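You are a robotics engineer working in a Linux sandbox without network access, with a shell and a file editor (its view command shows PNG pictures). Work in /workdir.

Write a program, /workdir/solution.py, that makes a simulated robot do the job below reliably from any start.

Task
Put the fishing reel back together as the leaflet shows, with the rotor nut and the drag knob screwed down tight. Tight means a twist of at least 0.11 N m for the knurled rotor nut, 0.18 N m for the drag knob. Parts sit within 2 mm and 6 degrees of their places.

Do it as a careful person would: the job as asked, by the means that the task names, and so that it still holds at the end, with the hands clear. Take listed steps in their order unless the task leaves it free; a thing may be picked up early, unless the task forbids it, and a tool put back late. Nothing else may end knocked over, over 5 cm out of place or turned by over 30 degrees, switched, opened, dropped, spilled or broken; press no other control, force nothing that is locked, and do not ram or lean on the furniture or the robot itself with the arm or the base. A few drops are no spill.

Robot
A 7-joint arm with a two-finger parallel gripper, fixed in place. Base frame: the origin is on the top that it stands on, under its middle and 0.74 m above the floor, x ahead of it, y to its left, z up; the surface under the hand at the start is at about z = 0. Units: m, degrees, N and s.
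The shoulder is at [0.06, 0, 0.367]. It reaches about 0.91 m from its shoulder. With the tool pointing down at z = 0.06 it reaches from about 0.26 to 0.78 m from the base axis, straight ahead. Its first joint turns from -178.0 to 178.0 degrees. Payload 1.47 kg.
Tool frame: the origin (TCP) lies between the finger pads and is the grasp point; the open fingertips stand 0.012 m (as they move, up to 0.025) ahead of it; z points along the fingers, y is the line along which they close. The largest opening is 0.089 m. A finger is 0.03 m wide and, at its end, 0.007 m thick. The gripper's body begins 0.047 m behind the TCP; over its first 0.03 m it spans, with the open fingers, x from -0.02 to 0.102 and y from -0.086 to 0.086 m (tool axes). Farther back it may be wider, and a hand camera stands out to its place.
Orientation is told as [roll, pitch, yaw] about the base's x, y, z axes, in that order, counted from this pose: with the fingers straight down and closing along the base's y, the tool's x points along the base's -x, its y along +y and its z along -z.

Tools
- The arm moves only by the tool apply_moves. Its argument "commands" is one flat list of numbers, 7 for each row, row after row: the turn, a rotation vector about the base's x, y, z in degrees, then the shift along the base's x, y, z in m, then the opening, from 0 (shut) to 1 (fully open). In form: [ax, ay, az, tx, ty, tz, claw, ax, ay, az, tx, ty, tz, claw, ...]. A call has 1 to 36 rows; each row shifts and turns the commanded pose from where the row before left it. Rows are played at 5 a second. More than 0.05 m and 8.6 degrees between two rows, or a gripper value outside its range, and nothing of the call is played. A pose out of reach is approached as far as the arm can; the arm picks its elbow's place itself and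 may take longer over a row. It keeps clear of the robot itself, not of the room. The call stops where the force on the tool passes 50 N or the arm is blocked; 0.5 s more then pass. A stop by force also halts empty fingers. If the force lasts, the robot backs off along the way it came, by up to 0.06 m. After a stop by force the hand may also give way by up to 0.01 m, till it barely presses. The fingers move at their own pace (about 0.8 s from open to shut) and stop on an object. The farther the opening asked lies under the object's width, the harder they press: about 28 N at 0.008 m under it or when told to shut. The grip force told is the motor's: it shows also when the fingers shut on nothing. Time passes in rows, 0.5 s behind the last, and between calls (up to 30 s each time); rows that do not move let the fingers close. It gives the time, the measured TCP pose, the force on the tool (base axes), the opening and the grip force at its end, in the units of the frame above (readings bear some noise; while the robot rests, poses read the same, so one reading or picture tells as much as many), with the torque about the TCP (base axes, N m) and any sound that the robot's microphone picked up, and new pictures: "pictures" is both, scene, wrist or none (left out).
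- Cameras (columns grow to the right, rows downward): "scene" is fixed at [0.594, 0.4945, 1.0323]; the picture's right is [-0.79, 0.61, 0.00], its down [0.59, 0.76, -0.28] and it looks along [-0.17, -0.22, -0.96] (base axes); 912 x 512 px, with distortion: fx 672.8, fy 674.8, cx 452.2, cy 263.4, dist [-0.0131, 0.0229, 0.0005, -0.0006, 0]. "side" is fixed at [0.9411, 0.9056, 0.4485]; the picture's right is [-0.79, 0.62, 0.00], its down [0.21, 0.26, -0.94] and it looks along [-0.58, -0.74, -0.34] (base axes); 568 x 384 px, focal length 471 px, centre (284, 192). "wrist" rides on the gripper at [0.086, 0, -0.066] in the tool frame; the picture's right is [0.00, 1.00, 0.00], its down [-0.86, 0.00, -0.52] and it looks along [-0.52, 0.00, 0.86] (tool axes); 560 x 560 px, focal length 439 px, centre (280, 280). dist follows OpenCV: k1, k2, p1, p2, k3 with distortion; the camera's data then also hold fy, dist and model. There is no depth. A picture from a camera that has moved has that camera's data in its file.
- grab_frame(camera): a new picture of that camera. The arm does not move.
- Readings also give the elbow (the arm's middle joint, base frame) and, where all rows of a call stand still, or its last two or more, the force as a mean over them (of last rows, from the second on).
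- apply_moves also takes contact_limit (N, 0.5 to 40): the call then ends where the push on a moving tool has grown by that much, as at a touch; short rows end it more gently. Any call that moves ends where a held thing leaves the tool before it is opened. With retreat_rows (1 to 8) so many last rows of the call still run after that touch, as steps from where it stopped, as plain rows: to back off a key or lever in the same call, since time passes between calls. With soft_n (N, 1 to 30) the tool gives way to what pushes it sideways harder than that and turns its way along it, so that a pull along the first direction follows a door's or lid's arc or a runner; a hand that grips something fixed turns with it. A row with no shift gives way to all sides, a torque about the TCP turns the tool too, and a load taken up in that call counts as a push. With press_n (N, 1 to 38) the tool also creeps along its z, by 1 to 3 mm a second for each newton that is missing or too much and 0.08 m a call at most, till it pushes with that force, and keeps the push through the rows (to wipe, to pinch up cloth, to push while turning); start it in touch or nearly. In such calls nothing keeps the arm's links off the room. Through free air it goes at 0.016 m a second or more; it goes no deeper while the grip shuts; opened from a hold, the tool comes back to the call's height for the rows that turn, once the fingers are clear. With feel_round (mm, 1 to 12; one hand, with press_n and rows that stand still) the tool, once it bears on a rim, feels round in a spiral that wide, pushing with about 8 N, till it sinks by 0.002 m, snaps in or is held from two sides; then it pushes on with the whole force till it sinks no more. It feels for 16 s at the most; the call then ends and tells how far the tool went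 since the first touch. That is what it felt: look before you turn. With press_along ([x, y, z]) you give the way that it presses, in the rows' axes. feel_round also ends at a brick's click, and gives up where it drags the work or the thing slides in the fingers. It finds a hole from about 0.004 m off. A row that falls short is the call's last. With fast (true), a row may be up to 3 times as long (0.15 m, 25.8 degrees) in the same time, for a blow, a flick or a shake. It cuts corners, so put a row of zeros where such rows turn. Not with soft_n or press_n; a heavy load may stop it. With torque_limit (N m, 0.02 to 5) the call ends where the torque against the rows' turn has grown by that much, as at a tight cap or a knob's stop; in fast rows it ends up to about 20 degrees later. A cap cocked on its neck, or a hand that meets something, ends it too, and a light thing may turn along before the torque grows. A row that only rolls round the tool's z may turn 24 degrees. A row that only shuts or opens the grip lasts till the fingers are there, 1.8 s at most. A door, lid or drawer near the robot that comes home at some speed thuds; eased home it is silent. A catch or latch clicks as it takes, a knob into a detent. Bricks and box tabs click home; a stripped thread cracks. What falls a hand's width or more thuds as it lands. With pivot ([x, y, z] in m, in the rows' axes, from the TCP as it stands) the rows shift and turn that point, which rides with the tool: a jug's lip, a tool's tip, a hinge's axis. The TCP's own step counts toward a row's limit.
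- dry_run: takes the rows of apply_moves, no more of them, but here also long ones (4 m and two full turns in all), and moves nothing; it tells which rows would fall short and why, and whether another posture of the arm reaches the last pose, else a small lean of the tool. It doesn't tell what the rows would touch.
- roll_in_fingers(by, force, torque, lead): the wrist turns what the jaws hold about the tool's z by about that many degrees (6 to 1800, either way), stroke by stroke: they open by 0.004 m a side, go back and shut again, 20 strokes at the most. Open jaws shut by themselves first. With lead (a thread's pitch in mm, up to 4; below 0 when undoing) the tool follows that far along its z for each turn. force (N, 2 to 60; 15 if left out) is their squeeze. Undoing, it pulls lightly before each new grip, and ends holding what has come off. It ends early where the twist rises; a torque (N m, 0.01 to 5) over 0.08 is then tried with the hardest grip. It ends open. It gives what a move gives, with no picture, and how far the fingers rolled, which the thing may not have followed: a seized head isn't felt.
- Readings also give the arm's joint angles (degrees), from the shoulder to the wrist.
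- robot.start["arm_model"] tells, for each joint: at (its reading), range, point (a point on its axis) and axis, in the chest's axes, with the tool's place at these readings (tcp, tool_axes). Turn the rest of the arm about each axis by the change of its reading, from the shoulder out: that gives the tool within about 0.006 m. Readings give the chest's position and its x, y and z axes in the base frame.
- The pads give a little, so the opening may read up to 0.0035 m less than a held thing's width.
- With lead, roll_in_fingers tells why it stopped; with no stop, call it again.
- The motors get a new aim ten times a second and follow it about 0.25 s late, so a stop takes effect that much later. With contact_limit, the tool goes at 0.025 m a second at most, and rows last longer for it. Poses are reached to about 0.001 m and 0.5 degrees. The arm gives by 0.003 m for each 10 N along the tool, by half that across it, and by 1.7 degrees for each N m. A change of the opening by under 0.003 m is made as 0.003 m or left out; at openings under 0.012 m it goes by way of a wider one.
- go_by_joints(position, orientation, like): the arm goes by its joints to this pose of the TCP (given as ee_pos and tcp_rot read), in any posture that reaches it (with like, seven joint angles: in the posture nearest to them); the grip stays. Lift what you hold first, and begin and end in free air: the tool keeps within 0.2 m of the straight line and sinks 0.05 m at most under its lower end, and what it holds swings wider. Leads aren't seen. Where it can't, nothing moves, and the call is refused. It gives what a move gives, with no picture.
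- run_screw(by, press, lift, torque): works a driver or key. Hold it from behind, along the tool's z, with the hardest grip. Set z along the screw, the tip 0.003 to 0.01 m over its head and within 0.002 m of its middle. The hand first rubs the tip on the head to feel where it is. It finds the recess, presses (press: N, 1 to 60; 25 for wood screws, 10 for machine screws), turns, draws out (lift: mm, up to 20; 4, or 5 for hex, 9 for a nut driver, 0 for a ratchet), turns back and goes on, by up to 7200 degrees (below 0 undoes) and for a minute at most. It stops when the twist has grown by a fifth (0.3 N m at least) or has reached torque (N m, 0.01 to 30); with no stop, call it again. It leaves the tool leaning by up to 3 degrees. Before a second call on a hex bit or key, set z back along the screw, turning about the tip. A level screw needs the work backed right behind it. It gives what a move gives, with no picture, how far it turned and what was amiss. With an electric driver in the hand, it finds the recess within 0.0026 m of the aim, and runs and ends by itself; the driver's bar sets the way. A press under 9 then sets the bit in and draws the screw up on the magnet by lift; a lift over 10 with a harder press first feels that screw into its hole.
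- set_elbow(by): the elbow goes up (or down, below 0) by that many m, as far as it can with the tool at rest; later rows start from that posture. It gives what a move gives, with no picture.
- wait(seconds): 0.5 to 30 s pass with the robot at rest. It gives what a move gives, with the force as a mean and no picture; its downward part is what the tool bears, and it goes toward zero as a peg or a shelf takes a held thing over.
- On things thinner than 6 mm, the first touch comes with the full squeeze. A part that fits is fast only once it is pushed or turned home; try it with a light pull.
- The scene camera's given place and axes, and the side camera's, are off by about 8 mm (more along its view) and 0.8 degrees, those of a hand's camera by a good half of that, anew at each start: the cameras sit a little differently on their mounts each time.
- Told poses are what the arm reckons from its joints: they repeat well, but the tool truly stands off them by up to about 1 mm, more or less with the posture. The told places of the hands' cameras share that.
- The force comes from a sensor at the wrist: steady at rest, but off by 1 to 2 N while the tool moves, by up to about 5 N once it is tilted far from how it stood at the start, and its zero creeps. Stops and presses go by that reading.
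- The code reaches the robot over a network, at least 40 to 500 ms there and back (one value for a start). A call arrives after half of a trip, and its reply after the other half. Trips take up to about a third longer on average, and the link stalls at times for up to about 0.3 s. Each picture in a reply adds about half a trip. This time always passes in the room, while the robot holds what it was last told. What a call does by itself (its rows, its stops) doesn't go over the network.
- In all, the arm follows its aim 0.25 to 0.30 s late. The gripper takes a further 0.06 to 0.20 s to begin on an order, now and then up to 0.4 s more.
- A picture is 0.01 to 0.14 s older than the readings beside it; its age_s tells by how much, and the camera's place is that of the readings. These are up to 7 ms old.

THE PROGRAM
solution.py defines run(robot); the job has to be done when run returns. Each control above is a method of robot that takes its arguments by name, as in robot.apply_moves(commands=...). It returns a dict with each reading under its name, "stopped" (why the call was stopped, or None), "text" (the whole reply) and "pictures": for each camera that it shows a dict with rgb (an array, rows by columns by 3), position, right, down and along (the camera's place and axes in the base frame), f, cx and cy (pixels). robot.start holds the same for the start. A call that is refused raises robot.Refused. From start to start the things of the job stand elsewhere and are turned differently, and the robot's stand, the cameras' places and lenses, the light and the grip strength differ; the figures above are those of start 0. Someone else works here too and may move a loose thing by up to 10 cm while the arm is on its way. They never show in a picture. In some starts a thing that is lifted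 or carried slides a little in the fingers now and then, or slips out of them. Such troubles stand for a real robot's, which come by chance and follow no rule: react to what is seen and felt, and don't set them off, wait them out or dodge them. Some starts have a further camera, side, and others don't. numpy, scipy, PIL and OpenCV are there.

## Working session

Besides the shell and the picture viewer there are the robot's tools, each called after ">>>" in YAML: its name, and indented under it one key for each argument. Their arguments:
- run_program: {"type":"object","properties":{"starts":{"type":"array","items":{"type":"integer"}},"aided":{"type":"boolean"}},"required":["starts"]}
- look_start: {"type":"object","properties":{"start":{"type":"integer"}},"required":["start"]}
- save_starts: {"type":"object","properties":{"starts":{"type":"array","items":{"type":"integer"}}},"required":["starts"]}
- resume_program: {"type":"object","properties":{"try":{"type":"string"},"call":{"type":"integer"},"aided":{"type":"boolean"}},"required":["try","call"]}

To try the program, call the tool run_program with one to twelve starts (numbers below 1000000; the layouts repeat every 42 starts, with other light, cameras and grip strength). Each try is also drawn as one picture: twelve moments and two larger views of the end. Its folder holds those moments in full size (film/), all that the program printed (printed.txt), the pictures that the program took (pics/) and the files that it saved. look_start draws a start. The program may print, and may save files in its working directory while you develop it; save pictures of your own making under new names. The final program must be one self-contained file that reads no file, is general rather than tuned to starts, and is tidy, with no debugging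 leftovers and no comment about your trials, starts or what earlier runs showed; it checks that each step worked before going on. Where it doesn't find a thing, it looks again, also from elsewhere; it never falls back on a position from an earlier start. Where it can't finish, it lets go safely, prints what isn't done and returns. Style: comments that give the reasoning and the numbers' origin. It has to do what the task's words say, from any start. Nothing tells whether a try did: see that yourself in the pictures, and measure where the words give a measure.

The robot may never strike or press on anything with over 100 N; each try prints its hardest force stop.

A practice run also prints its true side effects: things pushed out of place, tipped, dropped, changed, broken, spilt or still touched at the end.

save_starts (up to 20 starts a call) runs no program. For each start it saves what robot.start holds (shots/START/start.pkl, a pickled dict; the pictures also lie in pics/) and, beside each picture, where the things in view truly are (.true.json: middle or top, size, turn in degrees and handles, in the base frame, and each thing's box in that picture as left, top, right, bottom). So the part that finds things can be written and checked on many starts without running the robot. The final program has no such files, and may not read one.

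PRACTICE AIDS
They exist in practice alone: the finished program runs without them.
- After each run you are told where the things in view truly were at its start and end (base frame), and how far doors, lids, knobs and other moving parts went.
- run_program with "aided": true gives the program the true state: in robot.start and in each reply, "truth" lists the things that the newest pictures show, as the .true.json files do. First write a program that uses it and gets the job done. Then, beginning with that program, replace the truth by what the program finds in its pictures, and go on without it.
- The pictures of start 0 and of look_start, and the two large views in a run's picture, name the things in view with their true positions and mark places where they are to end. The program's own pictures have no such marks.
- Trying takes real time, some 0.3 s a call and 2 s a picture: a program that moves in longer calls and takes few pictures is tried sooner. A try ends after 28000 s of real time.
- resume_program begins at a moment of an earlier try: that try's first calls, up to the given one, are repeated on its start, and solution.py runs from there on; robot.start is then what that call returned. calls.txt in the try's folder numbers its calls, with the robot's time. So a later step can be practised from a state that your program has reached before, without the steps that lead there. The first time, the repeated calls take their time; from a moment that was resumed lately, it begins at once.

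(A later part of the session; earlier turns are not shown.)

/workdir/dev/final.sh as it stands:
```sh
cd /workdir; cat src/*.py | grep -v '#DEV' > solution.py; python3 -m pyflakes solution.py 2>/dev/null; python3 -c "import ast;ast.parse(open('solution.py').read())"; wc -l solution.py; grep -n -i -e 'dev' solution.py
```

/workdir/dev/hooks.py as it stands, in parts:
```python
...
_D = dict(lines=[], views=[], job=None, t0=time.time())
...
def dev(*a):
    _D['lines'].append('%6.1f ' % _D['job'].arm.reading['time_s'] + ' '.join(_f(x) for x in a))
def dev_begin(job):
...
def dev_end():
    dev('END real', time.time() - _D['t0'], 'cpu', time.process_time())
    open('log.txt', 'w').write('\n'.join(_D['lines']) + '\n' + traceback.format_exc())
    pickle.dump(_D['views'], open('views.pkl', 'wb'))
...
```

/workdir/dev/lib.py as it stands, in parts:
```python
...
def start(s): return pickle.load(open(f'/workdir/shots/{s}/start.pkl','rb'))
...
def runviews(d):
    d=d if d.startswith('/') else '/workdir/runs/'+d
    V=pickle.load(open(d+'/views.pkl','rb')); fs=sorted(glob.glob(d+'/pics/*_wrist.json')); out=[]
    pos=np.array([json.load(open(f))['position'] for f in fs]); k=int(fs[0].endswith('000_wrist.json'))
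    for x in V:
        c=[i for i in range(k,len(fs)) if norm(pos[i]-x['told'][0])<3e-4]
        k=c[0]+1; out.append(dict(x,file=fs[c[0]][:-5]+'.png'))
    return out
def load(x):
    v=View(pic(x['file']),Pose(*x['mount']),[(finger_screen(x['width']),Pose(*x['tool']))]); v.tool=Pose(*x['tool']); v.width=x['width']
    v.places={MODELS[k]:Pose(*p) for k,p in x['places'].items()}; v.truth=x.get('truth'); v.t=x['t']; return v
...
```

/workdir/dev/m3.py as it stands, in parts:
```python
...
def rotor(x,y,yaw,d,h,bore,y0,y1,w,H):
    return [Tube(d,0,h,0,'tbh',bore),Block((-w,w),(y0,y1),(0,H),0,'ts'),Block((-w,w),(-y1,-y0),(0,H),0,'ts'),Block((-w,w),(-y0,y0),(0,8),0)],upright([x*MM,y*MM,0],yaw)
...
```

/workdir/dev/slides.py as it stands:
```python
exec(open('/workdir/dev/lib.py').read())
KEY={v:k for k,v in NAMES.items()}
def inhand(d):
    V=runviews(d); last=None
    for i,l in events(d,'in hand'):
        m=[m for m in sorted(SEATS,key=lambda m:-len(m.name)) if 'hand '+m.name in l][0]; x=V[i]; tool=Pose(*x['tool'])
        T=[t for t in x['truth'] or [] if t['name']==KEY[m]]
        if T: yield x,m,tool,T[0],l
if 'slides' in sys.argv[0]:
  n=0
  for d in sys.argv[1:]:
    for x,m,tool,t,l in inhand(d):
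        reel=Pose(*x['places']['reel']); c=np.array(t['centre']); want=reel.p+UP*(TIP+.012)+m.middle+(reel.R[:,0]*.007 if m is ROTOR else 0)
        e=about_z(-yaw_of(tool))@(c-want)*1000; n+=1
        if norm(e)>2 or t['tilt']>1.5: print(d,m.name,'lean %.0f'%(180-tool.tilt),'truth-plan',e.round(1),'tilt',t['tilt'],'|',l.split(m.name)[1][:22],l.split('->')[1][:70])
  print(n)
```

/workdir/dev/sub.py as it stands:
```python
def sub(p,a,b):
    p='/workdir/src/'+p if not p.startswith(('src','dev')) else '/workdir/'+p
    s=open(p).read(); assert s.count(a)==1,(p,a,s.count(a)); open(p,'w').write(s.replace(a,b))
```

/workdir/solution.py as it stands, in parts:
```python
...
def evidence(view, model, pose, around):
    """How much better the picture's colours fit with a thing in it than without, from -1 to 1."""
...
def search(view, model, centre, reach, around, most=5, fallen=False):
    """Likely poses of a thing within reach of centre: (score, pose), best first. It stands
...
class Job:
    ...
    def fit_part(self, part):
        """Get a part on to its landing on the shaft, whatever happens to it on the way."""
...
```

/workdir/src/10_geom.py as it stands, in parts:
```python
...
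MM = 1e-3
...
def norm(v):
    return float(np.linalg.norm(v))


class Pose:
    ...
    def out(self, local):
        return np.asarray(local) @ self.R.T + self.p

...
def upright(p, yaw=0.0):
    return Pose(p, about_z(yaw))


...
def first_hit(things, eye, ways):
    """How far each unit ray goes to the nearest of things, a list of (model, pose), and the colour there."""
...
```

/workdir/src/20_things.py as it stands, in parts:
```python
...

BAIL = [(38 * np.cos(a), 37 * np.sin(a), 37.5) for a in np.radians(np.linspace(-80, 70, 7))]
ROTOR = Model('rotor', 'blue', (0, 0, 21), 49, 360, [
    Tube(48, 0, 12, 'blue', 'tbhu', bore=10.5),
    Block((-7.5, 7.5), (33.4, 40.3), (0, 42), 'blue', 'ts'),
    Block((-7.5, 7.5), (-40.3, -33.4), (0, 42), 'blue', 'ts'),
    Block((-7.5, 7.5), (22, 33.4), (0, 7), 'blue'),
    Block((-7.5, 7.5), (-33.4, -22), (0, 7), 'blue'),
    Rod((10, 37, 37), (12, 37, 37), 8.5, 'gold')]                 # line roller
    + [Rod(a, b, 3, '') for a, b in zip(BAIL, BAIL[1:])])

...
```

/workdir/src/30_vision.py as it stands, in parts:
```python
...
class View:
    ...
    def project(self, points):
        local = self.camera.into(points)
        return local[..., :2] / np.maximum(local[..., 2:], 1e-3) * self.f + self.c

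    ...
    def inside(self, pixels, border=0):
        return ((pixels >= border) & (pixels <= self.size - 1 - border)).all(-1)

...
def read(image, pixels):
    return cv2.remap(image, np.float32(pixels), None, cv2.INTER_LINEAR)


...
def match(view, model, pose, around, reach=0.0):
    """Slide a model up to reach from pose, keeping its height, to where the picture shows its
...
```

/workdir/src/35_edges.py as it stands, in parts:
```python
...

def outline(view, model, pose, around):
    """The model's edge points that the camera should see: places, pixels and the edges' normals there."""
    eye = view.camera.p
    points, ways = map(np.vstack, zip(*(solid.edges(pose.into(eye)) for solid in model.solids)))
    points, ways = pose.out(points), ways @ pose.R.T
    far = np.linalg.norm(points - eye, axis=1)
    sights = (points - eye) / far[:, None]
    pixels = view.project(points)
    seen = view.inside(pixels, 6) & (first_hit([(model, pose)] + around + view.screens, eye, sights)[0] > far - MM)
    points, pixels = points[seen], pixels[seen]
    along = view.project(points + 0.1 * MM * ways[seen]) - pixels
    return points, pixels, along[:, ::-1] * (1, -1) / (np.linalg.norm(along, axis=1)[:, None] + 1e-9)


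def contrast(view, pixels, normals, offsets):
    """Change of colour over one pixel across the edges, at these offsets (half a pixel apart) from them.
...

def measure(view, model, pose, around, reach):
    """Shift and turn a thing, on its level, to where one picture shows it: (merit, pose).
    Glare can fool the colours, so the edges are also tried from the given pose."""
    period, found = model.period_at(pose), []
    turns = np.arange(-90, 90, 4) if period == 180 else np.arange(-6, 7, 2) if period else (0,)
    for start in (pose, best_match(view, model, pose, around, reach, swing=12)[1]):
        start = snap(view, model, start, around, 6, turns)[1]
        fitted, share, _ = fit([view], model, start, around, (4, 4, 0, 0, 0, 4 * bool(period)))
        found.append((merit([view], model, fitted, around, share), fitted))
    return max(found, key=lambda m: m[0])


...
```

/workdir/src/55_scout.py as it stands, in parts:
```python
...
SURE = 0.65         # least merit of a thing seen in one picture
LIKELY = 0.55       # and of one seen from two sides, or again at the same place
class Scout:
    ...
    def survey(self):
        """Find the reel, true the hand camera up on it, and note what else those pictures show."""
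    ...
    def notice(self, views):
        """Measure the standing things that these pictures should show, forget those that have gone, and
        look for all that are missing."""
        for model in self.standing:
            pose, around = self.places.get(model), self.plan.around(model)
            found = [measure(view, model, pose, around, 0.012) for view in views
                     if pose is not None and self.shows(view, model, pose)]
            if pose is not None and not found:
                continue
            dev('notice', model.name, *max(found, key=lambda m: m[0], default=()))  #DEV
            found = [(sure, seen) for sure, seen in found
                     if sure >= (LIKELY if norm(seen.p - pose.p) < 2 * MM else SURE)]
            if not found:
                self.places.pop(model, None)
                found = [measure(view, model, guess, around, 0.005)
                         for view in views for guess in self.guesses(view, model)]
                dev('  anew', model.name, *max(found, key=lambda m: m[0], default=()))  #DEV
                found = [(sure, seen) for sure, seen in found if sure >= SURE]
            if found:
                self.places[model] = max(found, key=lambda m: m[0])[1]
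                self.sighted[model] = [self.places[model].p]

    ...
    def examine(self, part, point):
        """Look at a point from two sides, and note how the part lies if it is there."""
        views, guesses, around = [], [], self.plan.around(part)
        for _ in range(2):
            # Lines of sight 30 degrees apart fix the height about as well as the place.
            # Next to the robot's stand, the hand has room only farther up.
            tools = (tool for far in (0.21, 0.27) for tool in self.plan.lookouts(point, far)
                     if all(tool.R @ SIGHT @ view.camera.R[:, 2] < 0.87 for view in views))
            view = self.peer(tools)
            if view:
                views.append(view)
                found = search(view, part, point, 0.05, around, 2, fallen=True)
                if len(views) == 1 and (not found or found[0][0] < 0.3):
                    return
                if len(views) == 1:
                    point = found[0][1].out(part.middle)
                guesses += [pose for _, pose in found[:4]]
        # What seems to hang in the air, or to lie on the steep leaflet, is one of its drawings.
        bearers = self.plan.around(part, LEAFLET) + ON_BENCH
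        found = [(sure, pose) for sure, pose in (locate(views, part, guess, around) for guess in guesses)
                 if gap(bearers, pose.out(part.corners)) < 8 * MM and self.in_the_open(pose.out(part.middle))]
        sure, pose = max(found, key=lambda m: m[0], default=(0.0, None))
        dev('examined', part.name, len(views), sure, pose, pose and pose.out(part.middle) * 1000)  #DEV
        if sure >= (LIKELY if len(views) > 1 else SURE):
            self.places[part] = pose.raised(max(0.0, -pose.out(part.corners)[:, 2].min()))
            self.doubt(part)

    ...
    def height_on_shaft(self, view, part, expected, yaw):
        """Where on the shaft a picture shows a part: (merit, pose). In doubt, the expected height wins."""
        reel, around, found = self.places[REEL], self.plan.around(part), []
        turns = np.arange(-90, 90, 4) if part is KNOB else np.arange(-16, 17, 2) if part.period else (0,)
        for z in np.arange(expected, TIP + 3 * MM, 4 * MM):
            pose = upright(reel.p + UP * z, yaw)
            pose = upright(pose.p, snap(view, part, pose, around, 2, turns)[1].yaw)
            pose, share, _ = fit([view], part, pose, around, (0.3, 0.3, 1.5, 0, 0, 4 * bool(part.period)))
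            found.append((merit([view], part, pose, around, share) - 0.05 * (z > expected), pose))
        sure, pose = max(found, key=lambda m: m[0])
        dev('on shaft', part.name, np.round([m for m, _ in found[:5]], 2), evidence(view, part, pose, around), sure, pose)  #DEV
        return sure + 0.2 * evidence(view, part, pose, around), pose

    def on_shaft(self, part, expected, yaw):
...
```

```bash
cd /workdir && cat > dev/rot.py <<'E'
import pickle, sys
R = pickle.load(open('dev/reels.pkl','rb'))
for a in sys.argv[1:]:
    s, t = map(int, a.split(':'))
    y = 47.5 if s%42==27 else R[s%42][1]
    print(s, round((t-90-y+180)%360-180,1), end='; ')
print()
E
python3 dev/rot.py 251:-166 252:-171 253:169 254:-144 255:178 256:-171 258:-147 259:123 260:140 261:-166 262:103 263:39 264:149 265:53 266:0 267:104 268:178 269:-169 270:167 271:-43 272:9 273:86 274:-123 288:174 289:58 290:-176 291:2 292:-137 293:14 294:-171 295:171 296:-145 297:178 298:-171 299:98; ls runs/060_start251; awk '$1>30 && $1<225' runs/060_start251/log.txt | sed 's/stopped in row \([0-9]*\):[^<]*/STOP\1 /' | cut -c1-170 | grep -v -e 'by joints' -e 'notice [wsdcf]' -e 'rotor nut'
```

```text
251 -180.0; 252 -0.5; 253 4.0; 254 -0.5; 255 3.5; 256 -0.5; 258 3.0; 259 3.0; 260 -3.5; 261 -2.5; 262 0.5; 263 2.0; 264 0.5; 265 3.0; 266 -3.0; 267 0.5; 268 -1.0; 269 -1.5; 270 2.0; 271 0.5; 272 4.5; 273 0.0; 274 -1.5; 288 -2.0; 289 2.0; 290 0.0; 291 2.0; 292 -0.5; 293 0.0; 294 -0.5; 295 6.0; 296 -1.5; 297 3.5; 298 -0.5; 299 1.5; 
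calls.txt
film
film.png
log.txt
pics
printed.txt
solution.py
views.pkl
  32.8 LOOK 6 <483.4 -12.1 179.2 y78.6 lean 0.2> [22 6 -23 138 4 37 96]
  32.8 calibrated <485.3 -13.8 -0.2 y-76.8> 0.938 <3.8 1.2 -6.2 y-0.1 tilt 0.6>
  32.8 notice rotor 0.9606 <285.6 100.0 -0.0 y169.9>
  32.8 spots 27
  32.8 ===== rotor
  32.8 plan rotor <285.6 100.0 -0.0 y169.9> <285.6 100.0 36.9 y-190.1 lean 0.0> 0 [-0 -0 1] True False
  53.7 LOOK 7 <286.1 99.8 146.9 y-190.3 lean 0.1> [25 -22 -2 173 -2 28 35]
  53.7 notice rotor 0.9309 <286.0 99.7 -0.0 y169.9>
  60.3 down rotor None <286.1 99.9 36.7 y-190.3 lean 0.1> <286.0 99.7 36.9 y-190.1 lean 0.0> [0 0.3 0.2]
  61.8 gripped 0.0824 28.1 [0 -0.2 0.1]
  69.4 !!! TROUBLE STOP25 <473.9 -1.6 206.8 y-84.1 lean 0.3> 0.07
  71.9 LOOK 8 <474.0 -2.0 236.9 y-84.1 lean 0.3> [8 -3 -9 137 -0 46 -96]
  71.9 on shaft rotor [0.43 0.37 0.35 0.37 0.3] -0.7197 0.4316 <485.1 -13.8 91.6 y-69.8>
  76.5 LOOK 9 <491.4 -3.5 231.4 y-121.9 lean 0.1> [8 0 -8 134 0 46 -59]
  76.5 on shaft rotor [0.49 0.44 0.41 0.39 0.36] -0.7553 0.4886 <485.2 -13.6 91.8 y-80.6>
  81.8 LOOK 10 <479.9 -3.1 231.0 y-62.1 lean 0.1> [8 -2 -8 136 -0 46 -118]
  81.8 on shaft rotor [0.43 0.37 0.39 0.38 0.33] -0.7759 0.4309 <485.4 -13.7 92.1 y-79.0>
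  81.8 hunt rotor [324.5 -15.55 24.31] 0.25
  93.5 LOOK 11 <329.2 -24.6 179.4 y-63.4 lean 20.1> [2 -13 -18 157 14 50 -142]
 105.2 LOOK 12 <332.6 -49.9 131.6 y-67.0 lean 20.1> [2 -2 -22 156 22 41 -151]
 113.4 LOOK 13 <347.0 -35.2 131.1 y-186.8 lean 0.1> [-7 -8 -0 166 -0 22 0]
 113.4 examined rotor 2 0.8012 <330.3 -16.3 26.6 y76.1 lean 61.0> [325.9 -34.13 16.43]
 113.4 plan rotor <330.3 -16.3 26.9 y76.1 lean 61.0> <323.6 -43.5 21.3 y76.1 lean 0.0> 0 [-0 -0 1] False False
 128.9 LOOK 14 <323.6 -43.8 131.1 y76.2 lean 0.1> [-10 -13 1 170 0 22 94]
 135.3 down rotor None <323.9 -43.4 21.4 y76.2 lean 0.1> <323.6 -43.5 21.3 y76.1 lean 0.0> [0.1 0.5 0.3]
 136.8 gripped 0.0824 28.6 [0.2 0.7 1.5]
 144.2 !!! TROUBLE STOP24 <377.7 -122.9 76.1 y-134.6 lean 56.9> 0.07
 145.5 hunt rotor [355.5 -131.9 0] 0.32
 149.3 LOOK 15 <358.3 -129.9 222.6 y-144.1 lean 20.3> [-75 -30 43 158 54 52 -109]
 167.9 straightened <389.6 -144.4 320.1 y-144.0 lean 0.3> [-22 -21 -1 139 -1 62 -59]
 172.3 LOOK 16 <337.9 -59.1 135.0 y-68.9 lean 20.1> [-6 -2 -14 155 22 42 -150]
 180.7 LOOK 17 <352.5 -45.2 135.0 y-188.6 lean 0.1> [-12 -8 4 164 1 24 -1]
 180.7 examined rotor 2 0.8841 <330.2 -42.5 -0.4 y35.4> [330.2 -42.54 20.64]
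 180.7 plan rotor <330.2 -42.5 0.0 y35.4> <330.2 -42.5 36.9 y-144.6 lean 0.0> 0 [-0 -0 1] True False
 191.3 LOOK 18 <330.6 -42.3 146.3 y-144.4 lean 0.2> [-6 -15 -3 168 -2 27 -43]
 198.1 down rotor None <330.2 -42.5 36.6 y-144.4 lean 0.2> <330.2 -42.5 36.9 y-144.6 lean 0.0> [-0.1 0.6 0.2]
 199.6 gripped 0.0824 28.3 [0 0.6 0.4]
 207.1 LOOK 19 <485.2 -14.1 217.5 y-256.7 lean 0.2> [0 1 -2 135 0 44 75]
 207.1 in hand rotor 0 -> [-0.3 -0.3 -0] [0 -0 0.4]
 214.8 slid rotor 5 None <485.5 -13.7 92.0 y-76.6 tilt 0.2> <485.3 -13.8 91.8 y-76.8> [-0.2 0.7 2.3] 0.0824
 218.8 LOOK 20 <484.7 -14.2 188.4 y-256.2 lean 0.2> [1 4 -3 137 0 38 74]
 218.8 on shaft rotor [0.87 0.82 0.59 0.54 0.49] 0.7748 0.8654 <485.3 -13.4 91.9 y-77.0>
```

```bash
cd /workdir; python3 - <<'E'
import glob, cv2, numpy as np
f = sorted(glob.glob('runs/060_start251/pics/*wrist.png'))
ims = [cv2.imread(f[i+1]) for i in (16,17,18,19,20,41)]
cv2.imwrite('/tmp/m251.png', np.vstack([np.hstack(ims[:3]), np.hstack(ims[3:])]))
E
```

```text
(no output)
```

View /tmp/m251.png

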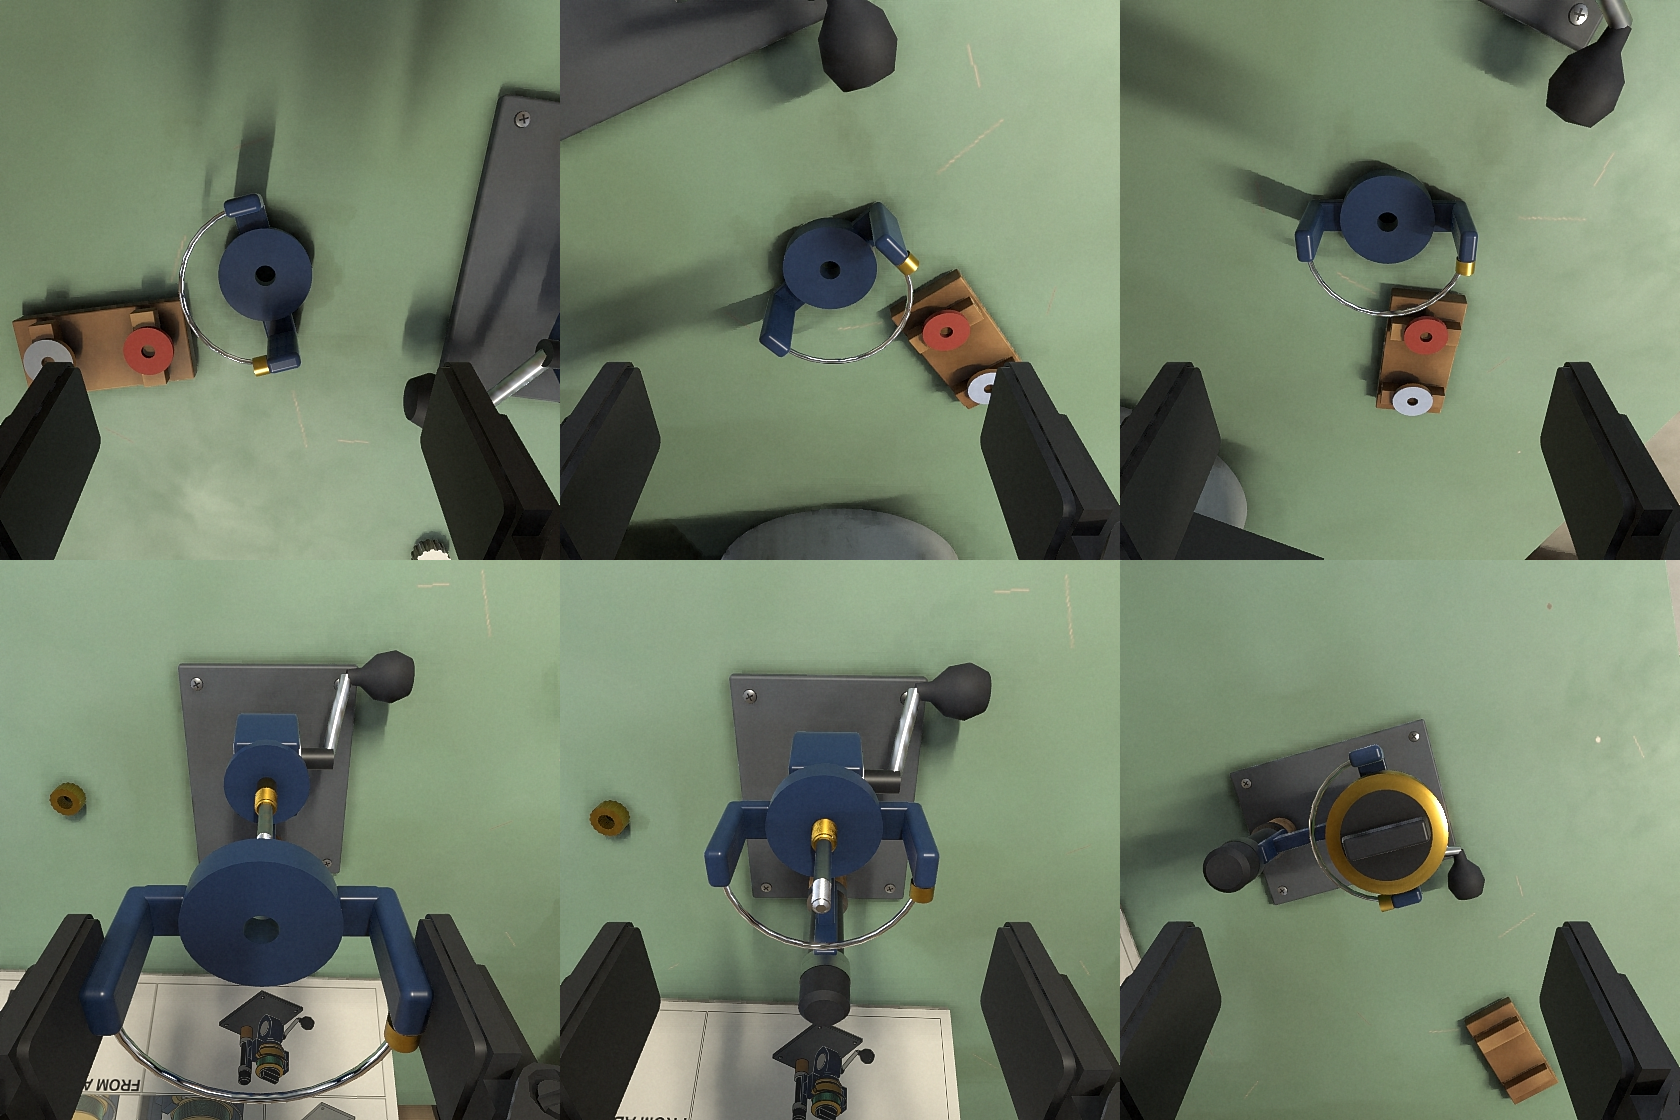

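```bash
cd /workdir && cat dev/lib.py | head -60; sed -n 1,25p dev/t9.py; ls runs | grep -E '^0(3[3-9]|[45][0-9]|6[01])_' | wc -l
```

```text
import glob,json,pickle,sys,os,time
for _f in sorted(glob.glob('/workdir/src/*.py')): exec(compile(open(_f).read(),_f,'exec'))
np.set_printoptions(precision=4,suppress=True,linewidth=170)
def pic(f):
    j=json.load(open(f[:-4]+'.json')); j['rgb']=cv2.imread(f)[:,:,::-1].copy(); return j
def start(s): return pickle.load(open(f'/workdir/shots/{s}/start.pkl','rb'))
def sheet(ims,nc,f='/workdir/dev/m.png'):
    H=max(i.shape[0] for i in ims); W=max(i.shape[1] for i in ims)
    ims=[cv2.copyMakeBorder(np.ascontiguousarray(i),0,H-i.shape[0],0,W-i.shape[1],0) for i in ims]
    while len(ims)%nc: ims.append(ims[0]*0)
    cv2.imwrite(f,np.vstack([np.hstack(ims[i:i+nc]) for i in range(0,len(ims),nc)]))
NAMES={'reel rotor':ROTOR,'click gear':GEAR,'reel spool':SPOOL,'fiber drag washer':FIBRE,'steel drag washer':STEEL,'knurled rotor nut':NUT,'drag knob':KNOB,'washer rest':REST,'leaflet':LEAFLET}
def true_pose(t):
    m=NAMES[t['name']]; c=np.array(t['centre'],float); c[2]=t['foot_top_z'][0]; y=t['yaw']
    if m is ROTOR: y-=90; c-=about_z(y)[:,0]*0.007
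    if m is LEAFLET: y-=90; c+=about_z(y)[:,0]*0.0965
    return m,upright(c,y)
def truth(s):
    t={}
    for ss in (s%42, s%42+42):
      for c in ('scene','wrist','side'):
        try:
            for x in json.load(open(f'/workdir/shots/{ss}/pics/000_{c}.true.json'))['things']:
                if x['name'] in NAMES: m,p=true_pose(x); t.setdefault(m,p)
        except FileNotFoundError as e: pass
    if FIBRE in t and STEEL in t and REST not in t:
        t[REST]=upright((t[FIBRE].p+t[STEEL].p)*[.5,.5,0],t[FIBRE].yaw)
    return t
def draw(im,v,m,p,col=(255,0,255),z=1,o=(0,0)):
    for s in m.solids:
        import copy
        s=copy.copy(s)
        if isinstance(s,Rod): P=np.linspace(s.a,s.a+s.span,5)
        else: s.sharp='tbh' if getattr(s,'bore',1) else 'tb'; P=s.edges(p.into(v.camera.p))[0]
        for u in (v.project(p.out(P))-o)*z:
            if np.abs(u).max()<5000: cv2.circle(im,tuple((u*16).astype(int)),8,col,-1,cv2.LINE_AA,4)
def bgr(v,g=1.0): return np.ascontiguousarray((255*(v.rgb/255)**g).astype(np.uint8)[:,:,::-1])
_s=start(0); _v=View(_s['pictures']['wrist']); CAM_IN_TOOL=tool_at(_s['ee_pos'],0).inverse()@_v.told
def wview(f,mount=Pose(),w=FULL):
    v=View(pic(f),mount); v.tool=v.told@CAM_IN_TOOL.inverse(); v.screens=[(finger_screen(w),v.tool)]; v.name=f; return v
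def over(v,m,p,around=[],size=None,z=2,g=0.7):
    P,uv,n=outline(v,m,p,around); im=bgr(v,g)
    if size is None: o=np.zeros(2); S=v.size
    else: o=(v.project(p.out(m.middle))-size).round(); S=np.array([2*size]*2)
    im=cv2.warpAffine(im,np.array([[z,0,-o[0]*z],[0,z,-o[1]*z]],float),tuple(int(x*z) for x in S),flags=cv2.INTER_CUBIC)
    for u in (uv-o)*z: cv2.circle(im,tuple((u*16).astype(int)),14,(255,0,255),-1,cv2.LINE_AA,4)
    return im
def fm(m): return f'{(m.p*1000).round(2)} {np.degrees(rotvec_of(m.R)).round(2)}'
MODELS={m.name:m for m in (STAND,REEL,LEAFLET,REST,*SEATS)}
def runviews(d):
    d=d if d.startswith('/') else '/workdir/runs/'+d
    V=pickle.load(open(d+'/views.pkl','rb')); fs=sorted(glob.glob(d+'/pics/*_wrist.json')); out=[]
    pos=np.array([json.load(open(f))['position'] for f in fs]); k=int(fs[0].endswith('000_wrist.json'))
    for x in V:
        c=[i for i in range(k,len(fs)) if norm(pos[i]-x['told'][0])<3e-4]
        k=c[0]+1; out.append(dict(x,file=fs[c[0]][:-5]+'.png'))
    return out
def load(x):
    v=View(pic(x['file']),Pose(*x['mount']),[(finger_screen(x['width']),Pose(*x['tool']))]); v.tool=Pose(*x['tool']); v.width=x['width']
    v.places={MODELS[k]:Pose(*p) for k,p in x['places'].items()}; v.truth=x.get('truth'); v.t=x['t']; return v
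import sys; _a=sys.argv[1:]; sys.argv=['x']
exec(open('/workdir/dev/slides.py').read())
E=[]
for d in _a:
    if not os.path.exists(f'runs/{d}/views.pkl'): continue
    for x,m,tool,t,l in inhand(d):
        v=load(x); reel=v.places[REEL]; c=np.array(t['centre'])
        pose=tool@Pose(*x['held']) if x.get('held') else upright(reel.p+UP*(TIP+.012),reel.yaw if m is ROTOR else t['yaw'])
        t0=time.time(); seen=in_hand(v,m,pose,list(v.places.items()),tool)
        off=m.middle+(np.array([.007,0,0]) if m is ROTOR else 0); A=about_z(-yaw_of(tool))
        e0=A@(c-pose.out(off))*1000; e=A@(c-seen.out(off))*1000; E.append(e)
        if norm(e[:2])>1.3 or abs(e[2])>1.8 or norm(e0[:2])>1.5 or seen.tilt>2: print(d,m.name,'lean %.0f'%(180-tool.tilt),'truth-plan',e0.round(1),'truth-seen',e.round(1),'tilt',t['tilt'],round(seen.tilt,1),'%.1fs'%(time.time()-t0))
E=np.array(E); print(len(E),E.mean(0),E.std(0))
124
```

```bash
cd /workdir && cat > dev/t23.py <<'E'
# margin between the rotor's two facings, in all logged pictures of it
import re
exec(open('/workdir/dev/lib.py').read())
HALF = upright((0,0,0),180)
def ratio(views, pose):
    return [np.log((match(v, ROTOR, pose, A(v))[0]+1e-6)/(match(v, ROTOR, pose@HALF, A(v))[0]+1e-6)) for v in views]
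A = lambda v: [(m,p) for m,p in v.places.items() if m is not ROTOR]
res = {}
for d in sorted(os.listdir('runs')):
    if not re.match(r'0(3[3-9]|[45]\d|6\d)_', d) or not os.path.exists(f'runs/{d}/views.pkl'): continue
    try: V = runviews(d)
    except Exception: continue
    last = -1
    for l in open(f'runs/{d}/log.txt'):
        m = re.match(r'\s*[\d.]+ LOOK (\d+)', l)
        if m: last = int(m[1]); continue
        m = re.match(r'\s*[\d.]+ (notice|examined|on shaft) rotor (?!nut).*?([\d.]+) <([-\d.]+) ([-\d.]+) ([-\d.]+) y([-\d.]+)>', l)
        if not m or float(m[2]) < .6 or last < 7: continue
        pose = upright(np.array([float(m[i]) for i in (3,4,5)])*MM, float(m[6]))
        views = [load(V[i]) for i in ([last-1,last] if m[1]=='examined' else [last])]
        r = ratio(views, pose); res.setdefault(m[1], []).append(np.mean(r))
        if np.mean(r) < 0.04: print(d, l.strip()[:100], np.round(r,3))
for k, r in res.items(): print(k, len(r), np.percentile(r, [0,5,25,50,75,100]).round(3))
E
python3 dev/t23.py
```

```text
046_start221 80.3 on shaft rotor [0.67 0.62 0.41 0.42 0.43] 0.3882 0.6709 <492.8 164.2 90.9 y-52.1> [0.035]
060_start251 180.7 examined rotor 2 0.8841 <330.2 -42.5 -0.4 y35.4> [330.2 -42.54 20.64] [ 0.013 -0.044]
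060_start251 218.8 on shaft rotor [0.87 0.82 0.59 0.54 0.49] 0.7748 0.8654 <485.3 -13.4 91.9 y-77.0> [-0.088]
notice 97 [0.048 0.058 0.087 0.098 0.129 0.161]
on shaft 97 [-0.088  0.062  0.084  0.101  0.135  0.157]
examined 12 [-0.015  0.033  0.086  0.1    0.104  0.139]
```

```bash
cd /workdir && cat > /tmp/e3.py <<'E'
exec(open('dev/sub.py').read())
sub('35_edges.py', '''def measure(view, model, pose, around, reach):''', '''def bail_shown(view, pose, around):
    """How well a picture shows the bail's wire, by its edges, and the line roller, by its colour, for a rotor at
    this pose. Wire that would be hidden counts half."""
    wire, eye = pose.out(bail(20)), view.camera.p
    pixels, far = view.project(wire), np.linalg.norm(wire - eye, axis=1)
    nearest = first_hit([(ROTOR, pose)] + around + view.screens, eye, (wire - eye) / far[:, None])[0]
    strength = contrast(view, pixels, square_to(np.gradient(pixels, axis=0)), np.arange(-4, 4.1, 0.5)).max(1)
    edges = np.where(view.inside(pixels, 6) & (nearest > far - 4 * MM), np.tanh(strength / 10), 0.5).mean()
    return edges + 2 * match(view, ROTOR, pose, around)[0]


def way_round(views, model, pose, around):
    """The rotor's body looks the same when it is turned half round; its bail tells which of the two poses it has."""
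    if model is not ROTOR:
        return pose
    return max((pose, pose @ upright((0, 0, 0), 180)),
               key=lambda either: sum(bail_shown(view, either, around) for view in views))


def measure(view, model, pose, around, reach):''')
sub('35_edges.py', '''def outline(view, model, pose, around):''', '''def square_to(along):
    """Unit normals of directions in a picture."""
    return along[:, ::-1] * (1, -1) / (np.linalg.norm(along, axis=1)[:, None] + 1e-9)


def outline(view, model, pose, around):''')
sub('35_edges.py', '''    along = view.project(points + 0.1 * MM * ways[seen]) - pixels
    return points, pixels, along[:, ::-1] * (1, -1) / (np.linalg.norm(along, axis=1)[:, None] + 1e-9)
''', '''    return points, pixels, square_to(view.project(points + 0.1 * MM * ways[seen]) - pixels)
''')
sub('20_things.py', '''
BAIL = [(38 * np.cos(a), 37 * np.sin(a), 37.5) for a in np.radians(np.linspace(-80, 70, 7))]
''', '''

def bail(count):
    """Points along the wire bow of the rotor."""
    return np.array([(38 * np.cos(a), 37 * np.sin(a), 37.5) for a in np.radians(np.linspace(-80, 70, count))]) * MM


''')
sub('20_things.py', "for a, b in zip(BAIL, BAIL[1:])])", "for a, b in itertools.pairwise(bail(7) / MM)])")
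E
python3 /tmp/e3.py; grep -n BAIL src/*; sed -i 's|return \[np.log((match.*|return [bail_shown(v, pose, A(v)) - bail_shown(v, pose@HALF, A(v)) for v in views]|; s|np.mean(r) < 0.04|np.min(r) < 0.4|' dev/t23.py; python3 dev/t23.py
```

```text
046_start220 147.8 on shaft rotor [0.7 0.45 0.38 0.39 0.3] 0.2586 0.7032 <70.9 556.7 90.9 y12.2> [0.398]
060_start251 180.7 examined rotor 2 0.8841 <330.2 -42.5 -0.4 y35.4> [330.2 -42.54 20.64] [-0.761 -0.57 ]
060_start251 218.8 on shaft rotor [0.87 0.82 0.59 0.54 0.49] 0.7748 0.8654 <485.3 -13.4 91.9 y-77.0> [-0.632]
notice 97 [0.545 0.638 0.838 0.921 0.986 1.073]
on shaft 97 [-0.632  0.585  0.666  0.811  0.917  1.014]
examined 12 [-0.666  0.118  0.865  0.93   0.972  1.016]
```

```bash
cd /workdir && cat > /tmp/e4.py <<'E'
exec(open('dev/sub.py').read())
sub('55_scout.py', "                self.places[model] = max(found, key=lambda m: m[0])[1]\n", "                self.places[model] = way_round(views, model, max(found, key=lambda m: m[0])[1], around)\n")
sub('55_scout.py', """        if sure >= (LIKELY if len(views) > 1 else SURE):
""", """        if sure >= (LIKELY if len(views) > 1 else SURE):
            pose = way_round(views, part, pose, around)
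""")
sub('55_scout.py', "        return sure + 0.2 * evidence(view, part, pose, around), pose\n", "        return sure + 0.2 * evidence(view, part, pose, around), way_round([view], part, pose, around)\n")
E
python3 /tmp/e4.py; cat dev/mk.sh; cat > dev/lab7.py <<'E'
# the rotor is believed to face the other way while it stands on the bench
_way_round = way_round
def way_round(views, model, pose, around):
    pose = _way_round(views, model, pose, around)
    return pose @ upright((0, 0, 0), 180) if model is ROTOR and pose.p[2] < 0.05 and not _D.get('was_on') else pose
def run(robot):
    job = Job(robot); dev_begin(job); _D['was_on'] = False
    seated = job.is_seated
    def is_seated(part, yaw):
        _D['was_on'] = True; r = seated(part, yaw); dev('SEATED', r, job.places.get(part)); return r
    job.is_seated = is_seated
    try:
        job.scout.survey(); job.fit_part(ROTOR)
    except Trouble as t: print('gave up', t)
    finally: dev_end()
E
sh dev/mk.sh dev/hooks.py dev/lab7.py; tail -3 solution.py
```

```text
cd /workdir; cat src/*.py $@ > solution.py; python3 -m pyflakes solution.py 2>/dev/null; python3 -c "import ast;ast.parse(open('solution.py').read())"; wc -l solution.py
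2116 solution.py
        job.scout.survey(); job.fit_part(ROTOR)
    except Trouble as t: print('gave up', t)
    finally: dev_end()
```

>>> run_program:
  starts: [253,255,261,262,265,271]
  aided: true

```text
start 253: the program ran to its end; ended at 114 s after 41 calls; force stops 0; side effects: none; picture: runs/064_start253/film.png
truly, at the start (base frame, m): reel rotor middle [0.575, -0.293, 0.021], turned -87.0 degrees; click gear middle [0.812, -0.207, 0.004], turned 85.0 degrees; reel spool middle [0.596, -0.133, 0.023], turned 121.0 degrees; fiber drag washer middle [0.629, -0.024, 0.02], turned 176.0 degrees; steel drag washer middle [0.681, -0.028, 0.02], turned 176.0 degrees; knurled rotor nut middle [0.419, 0.05, 0.006], turned 62.0 degrees; drag knob middle [0.252, -0.082, 0.011], turned -98.0 degrees; washer rest middle [0.655, -0.026, 0.009], turned 176.0 degrees
truly, at the end (base frame, m): reel rotor middle [0.468, -0.146, 0.113], turned 169.0 degrees; click gear middle [0.812, -0.207, 0.004], turned 85.0 degrees; reel spool middle [0.596, -0.133, 0.023], turned 121.0 degrees; fiber drag washer middle [0.629, -0.024, 0.02], turned 176.0 degrees; steel drag washer middle [0.681, -0.028, 0.02], turned 176.0 degrees; knurled rotor nut middle [0.419, 0.05, 0.006], turned 62.0 degrees; drag knob middle [0.252, -0.082, 0.011], turned -98.0 degrees; washer rest middle [0.655, -0.026, 0.009], turned 176.0 degrees; leaflet middle [0.486, -0.468, 0.133], turned 172.0 degrees

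start 255: the program ran to its end; ended at 116 s after 41 calls; force stops 0; side effects: none; picture: runs/064_start255/film.png
truly, at the start (base frame, m): reel rotor middle [0.569, 0.208, 0.021], turned -21.0 degrees; click gear middle [0.563, 0.279, 0.004], turned -97.0 degrees; reel spool middle [0.3, 0.235, 0.023], turned 93.0 degrees; fiber drag washer middle [0.739, 0.061, 0.02], turned 151.0 degrees; steel drag washer middle [0.784, 0.036, 0.02], turned 151.0 degrees; knurled rotor nut middle [0.224, 0.066, 0.006], turned -3.0 degrees; drag knob middle [0.362, 0.074, 0.011], turned -26.0 degrees; leaflet middle [0.581, -0.184, 0.133], turned 172.0 degrees
truly, at the end (base frame, m): reel rotor middle [0.526, 0.108, 0.113], turned 177.0 degrees; click gear middle [0.563, 0.279, 0.004], turned -97.0 degrees; reel spool middle [0.3, 0.235, 0.023], turned 93.0 degrees; fiber drag washer middle [0.739, 0.061, 0.02], turned 151.0 degrees; steel drag washer middle [0.784, 0.036, 0.02], turned 151.0 degrees; knurled rotor nut middle [0.224, 0.066, 0.006], turned -3.0 degrees; drag knob middle [0.362, 0.074, 0.011], turned -26.0 degrees; leaflet middle [0.581, -0.184, 0.133], turned 172.0 degrees; washer rest middle [0.761, 0.049, 0.009], turned 151.0 degrees

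start 261: the program ran to its end; ended at 117 s after 40 calls; force stops 0; side effects: none; picture: runs/064_start261/film.png
truly, at the start (base frame, m): reel rotor middle [0.627, 0.372, 0.021], turned -68.0 degrees; click gear middle [0.553, 0.181, 0.004], turned 133.0 degrees; reel spool middle [0.515, 0.278, 0.023], turned 154.0 degrees; fiber drag washer middle [0.688, 0.249, 0.02], turned 169.0 degrees; steel drag washer middle [0.739, 0.239, 0.02], turned 169.0 degrees; knurled rotor nut middle [0.316, 0.079, 0.006], turned 64.0 degrees; drag knob middle [0.307, 0.223, 0.011], turned 173.0 degrees
truly, at the end (base frame, m): reel rotor middle [0.416, 0.173, 0.113], turned -166.0 degrees; click gear middle [0.553, 0.181, 0.004], turned 133.0 degrees; reel spool middle [0.515, 0.278, 0.023], turned 154.0 degrees; fiber drag washer middle [0.688, 0.249, 0.02], turned 169.0 degrees; steel drag washer middle [0.739, 0.239, 0.02], turned 169.0 degrees; knurled rotor nut middle [0.316, 0.079, 0.006], turned 64.0 degrees; drag knob middle [0.307, 0.223, 0.011], turned 173.0 degrees; leaflet middle [0.376, -0.138, 0.133], turned -148.0 degrees; washer rest middle [0.713, 0.244, 0.009], turned 169.0 degrees

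start 262: the program ran to its end; ended at 125 s after 43 calls; force stops 0; side effects: none; picture: runs/064_start262/film.png
truly, at the start (base frame, m): reel rotor middle [0.235, 0.15, 0.021], turned -84.0 degrees; click gear middle [0.106, 0.466, 0.004], turned 11.0 degrees; reel spool middle [0.025, 0.417, 0.023], turned 131.0 degrees; fiber drag washer middle [0.094, 0.344, 0.02], turned 121.0 degrees; steel drag washer middle [0.121, 0.299, 0.02], turned 121.0 degrees; knurled rotor nut middle [0.058, 0.651, 0.006], turned 40.0 degrees; drag knob middle [0.154, 0.637, 0.011], turned 152.0 degrees
truly, at the end (base frame, m): reel rotor middle [0.078, 0.559, 0.113], turned 102.0 degrees; click gear middle [0.106, 0.466, 0.004], turned 11.0 degrees; reel spool middle [0.025, 0.417, 0.023], turned 131.0 degrees; fiber drag washer middle [0.094, 0.344, 0.02], turned 121.0 degrees; steel drag washer middle [0.121, 0.299, 0.02], turned 121.0 degrees; knurled rotor nut middle [0.058, 0.651, 0.006], turned 40.0 degrees; drag knob middle [0.154, 0.637, 0.011], turned 152.0 degrees; leaflet middle [-0.179, 0.538, 0.133], turned 98.0 degrees; washer rest middle [0.108, 0.322, 0.009], turned 121.0 degrees

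start 265: the program ran to its end; ended at 122 s after 42 calls; force stops 0; side effects: none; picture: runs/064_start265/film.png
truly, at the start (base frame, m): reel rotor middle [0.368, 0.204, 0.021], turned 38.0 degrees; click gear middle [0.533, 0.144, 0.004], turned 28.0 degrees; reel spool middle [0.531, 0.621, 0.023], turned 68.0 degrees; fiber drag washer middle [0.325, 0.122, 0.02], turned 36.0 degrees; steel drag washer middle [0.283, 0.092, 0.02], turned 36.0 degrees; knurled rotor nut middle [0.476, 0.15, 0.006], turned 49.0 degrees; drag knob middle [0.62, 0.308, 0.011], turned -60.0 degrees; leaflet middle [0.262, 0.606, 0.133], turned 49.0 degrees; washer rest middle [0.304, 0.107, 0.009], turned 36.0 degrees
truly, at the end (base frame, m): reel rotor middle [0.457, 0.304, 0.113], turned 53.0 degrees; click gear middle [0.533, 0.144, 0.004], turned 28.0 degrees; reel spool middle [0.531, 0.621, 0.023], turned 68.0 degrees; fiber drag washer middle [0.325, 0.122, 0.02], turned 36.0 degrees; steel drag washer middle [0.283, 0.092, 0.02], turned 36.0 degrees; knurled rotor nut middle [0.476, 0.15, 0.006], turned 49.0 degrees; drag knob middle [0.62, 0.308, 0.011], turned -60.0 degrees; washer rest middle [0.304, 0.107, 0.009], turned 36.0 degrees; leaflet middle [0.262, 0.606, 0.133], turned 49.0 degrees

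start 271: the program ran to its end; ended at 107 s after 40 calls; force stops 0; side effects: none; picture: runs/064_start271/film.png
truly, at the start (base frame, m): reel rotor middle [0.482, -0.47, 0.021], turned 168.0 degrees; click gear middle [0.186, -0.497, 0.004], turned -10.0 degrees; reel spool middle [0.237, -0.446, 0.023], turned 145.0 degrees; fiber drag washer middle [0.125, -0.306, 0.02], turned -33.0 degrees; steel drag washer middle [0.082, -0.278, 0.02], turned -33.0 degrees; knurled rotor nut middle [0.123, -0.412, 0.006], turned 57.0 degrees; drag knob middle [0.575, -0.541, 0.011], turned -140.0 degrees; washer rest middle [0.104, -0.292, 0.009], turned -33.0 degrees
truly, at the end (base frame, m): reel rotor middle [0.33, -0.409, 0.113], turned -43.0 degrees; click gear middle [0.186, -0.497, 0.004], turned -10.0 degrees; reel spool middle [0.237, -0.446, 0.023], turned 145.0 degrees; fiber drag washer middle [0.125, -0.306, 0.02], turned -33.0 degrees; steel drag washer middle [0.082, -0.278, 0.02], turned -33.0 degrees; knurled rotor nut middle [0.123, -0.412, 0.006], turned 57.0 degrees; drag knob middle [0.575, -0.541, 0.011], turned -140.0 degrees; leaflet middle [0.566, -0.233, 0.133], turned -32.0 degrees; washer rest middle [0.104, -0.292, 0.009], turned -33.0 degrees
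```

```bash
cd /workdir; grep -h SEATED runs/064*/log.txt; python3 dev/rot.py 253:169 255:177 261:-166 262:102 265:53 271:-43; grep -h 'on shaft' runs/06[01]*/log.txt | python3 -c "
import sys,re,collections,numpy as np
D=collections.defaultdict(list)
for l in sys.stdin:
    m=re.match(r'\s*[\d.]+ on shaft (.*) \[.*\] ([-\d.e]+) ([\d.]+) <',l); D[m[1]].append(float(m[3])+.2*float(m[2]))
for k,v in D.items(): print(k,len(v),np.sort(v)[:6].round(2))
"
```

```text
  76.2 SEATED False <467.3 -154.7 92.1 y-97.6>
 113.5 SEATED True <467.3 -154.7 92.1 y79.0>
  82.3 SEATED False <525.3 99.6 91.9 y-92.2>
 116.3 SEATED True <525.3 99.6 91.9 y86.9>
  82.9 SEATED False <417.4 164.5 92.1 y-75.1>
 117.2 SEATED True <417.4 164.5 92.0 y103.4>
  91.1 SEATED False <70.5 557.3 92.1 y-168.9>
 124.9 SEATED True <70.5 557.3 92.1 y11.5>
  83.4 SEATED False <449.6 308.5 92.0 y142.2>
 121.6 SEATED True <449.6 308.5 92.0 y-37.0>
  74.6 SEATED False <335.6 -403.1 92.1 y46.8>
 107.4 SEATED True <335.6 -403.1 92.1 y-132.8>
253 4.0; 255 2.5; 261 -2.5; 262 -0.5; 265 3.0; 271 0.5; 
rotor 27 [0.28 0.29 0.34 0.72 0.78 0.8 ]
rotor nut 48 [0.57 0.62 0.65 0.66 0.69 0.76]
click gear 24 [0.73 0.76 0.76 0.76 0.77 0.78]
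spool 24 [0.8  0.94 0.94 0.94 0.95 0.96]
fibre washer 24 [0.69 0.7  0.7  0.71 0.71 0.72]
steel washer 24 [0.9  0.9  0.9  0.91 0.95 0.96]
drag knob 49 [-0.01  0.    0.    0.67  0.73  0.75]
```

```bash
cd /workdir && cat > dev/rot.py <<'E'
import pickle, sys, glob, re, os, collections, numpy as np
if not os.path.exists('dev/yaws.pkl'):
    D = collections.defaultdict(list)
    for f in glob.glob('runs/0[2-6]*/log.txt'):
        s = int(re.search(r'start(\d+)', f)[1])
        for m in re.finditer(r'calibrated <[^>]* y([-\d.]+)', open(f).read()): D[s % 42].append(float(m[1]))
    pickle.dump({k: float(np.median(v)) for k, v in D.items()}, open('dev/yaws.pkl', 'wb'))
    print(len(D), 'layouts; spread', max(np.ptp(v) for v in D.values()))
Y = pickle.load(open('dev/yaws.pkl', 'rb'))
for a in sys.argv[1:]:
    s, t = map(int, a.split(':'))
    print(s, round((t - 90 - Y[s % 42] + 180) % 360 - 180, 1), end='; ')
print()
E
python3 dev/rot.py 275:15 276:176 277:14 278:-135 279:137 280:165 281:-138 282:97 283:49 284:171 285:94 287:-31 288:174 289:58 290:-176 291:2 292:-137 293:14 294:-171 295:171 296:-145 297:178 298:-171 299:98; sh dev/final.sh; python3 dev/lint.py; cp solution.py dev/tidy_v4.py; diff dev/tidy_v3.py solution.py
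```

```text
42 layouts; spread 0.8000000000000043
275 0.2; 276 -0.2; 277 0.7; 278 0.4; 279 -0.2; 280 -0.2; 281 -0.8; 282 0.1; 283 0.9; 284 0.7; 285 0.2; 287 -0.5; 288 1.1; 289 0.0; 290 0.2; 291 0.4; 292 -0.1; 293 0.7; 294 0.1; 295 0.6; 296 -0.6; 297 0.4; 298 -0.2; 299 -0.7; 
2031 solution.py
unused edges eye
unused edges eye
unused def run
unread attrs set()
0 lines over 120; max 0
297c297,302
< BAIL = [(38 * np.cos(a), 37 * np.sin(a), 37.5) for a in np.radians(np.linspace(-80, 70, 7))]
---
> 
> def bail(count):
>     """Points along the wire bow of the rotor."""
>     return np.array([(38 * np.cos(a), 37 * np.sin(a), 37.5) for a in np.radians(np.linspace(-80, 70, count))]) * MM
> 
> 
305c310
<     + [Rod(a, b, 3, '') for a, b in zip(BAIL, BAIL[1:])])
---
>     + [Rod(a, b, 3, '') for a, b in itertools.pairwise(bail(7) / MM)])
606a612,616
> def square_to(along):
>     """Unit normals of directions in a picture."""
>     return along[:, ::-1] * (1, -1) / (np.linalg.norm(along, axis=1)[:, None] + 1e-9)
> 
> 
617,618c627
<     along = view.project(points + 0.1 * MM * ways[seen]) - pixels
<     return points, pixels, along[:, ::-1] * (1, -1) / (np.linalg.norm(along, axis=1)[:, None] + 1e-9)
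---
>     return points, pixels, square_to(view.project(points + 0.1 * MM * ways[seen]) - pixels)
713a723,741
> def bail_shown(view, pose, around):
>     """How well a picture shows the bail's wire, by its edges, and the line roller, by its colour, for a rotor at
>     this pose. Wire that would be hidden counts half."""
>     wire, eye = pose.out(bail(20)), view.camera.p
>     pixels, far = view.project(wire), np.linalg.norm(wire - eye, axis=1)
>     nearest = first_hit([(ROTOR, pose)] + around + view.screens, eye, (wire - eye) / far[:, None])[0]
>     strength = contrast(view, pixels, square_to(np.gradient(pixels, axis=0)), np.arange(-4, 4.1, 0.5)).max(1)
>     edges = np.where(view.inside(pixels, 6) & (nearest > far - 4 * MM), np.tanh(strength / 10), 0.5).mean()
>     return edges + 2 * match(view, ROTOR, pose, around)[0]
> 
> 
> def way_round(views, model, pose, around):
>     """The rotor's body looks the same when it is turned half round; its bail tells which of the two poses it has."""
>     if model is not ROTOR:
>         return pose
>     return max((pose, pose @ upright((0, 0, 0), 180)),
>                key=lambda either: sum(bail_shown(view, either, around) for view in views))
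> 
> 
1531c1559
<                 self.places[model] = max(found, key=lambda m: m[0])[1]
---
>                 self.places[model] = way_round(views, model, max(found, key=lambda m: m[0])[1], around)
1561a1590
>             pose = way_round(views, part, pose, around)
1609c1638
<         return sure + 0.2 * evidence(view, part, pose, around), pose
---
>         return sure + 0.2 * evidence(view, part, pose, around), way_round([view], part, pose, around)
```

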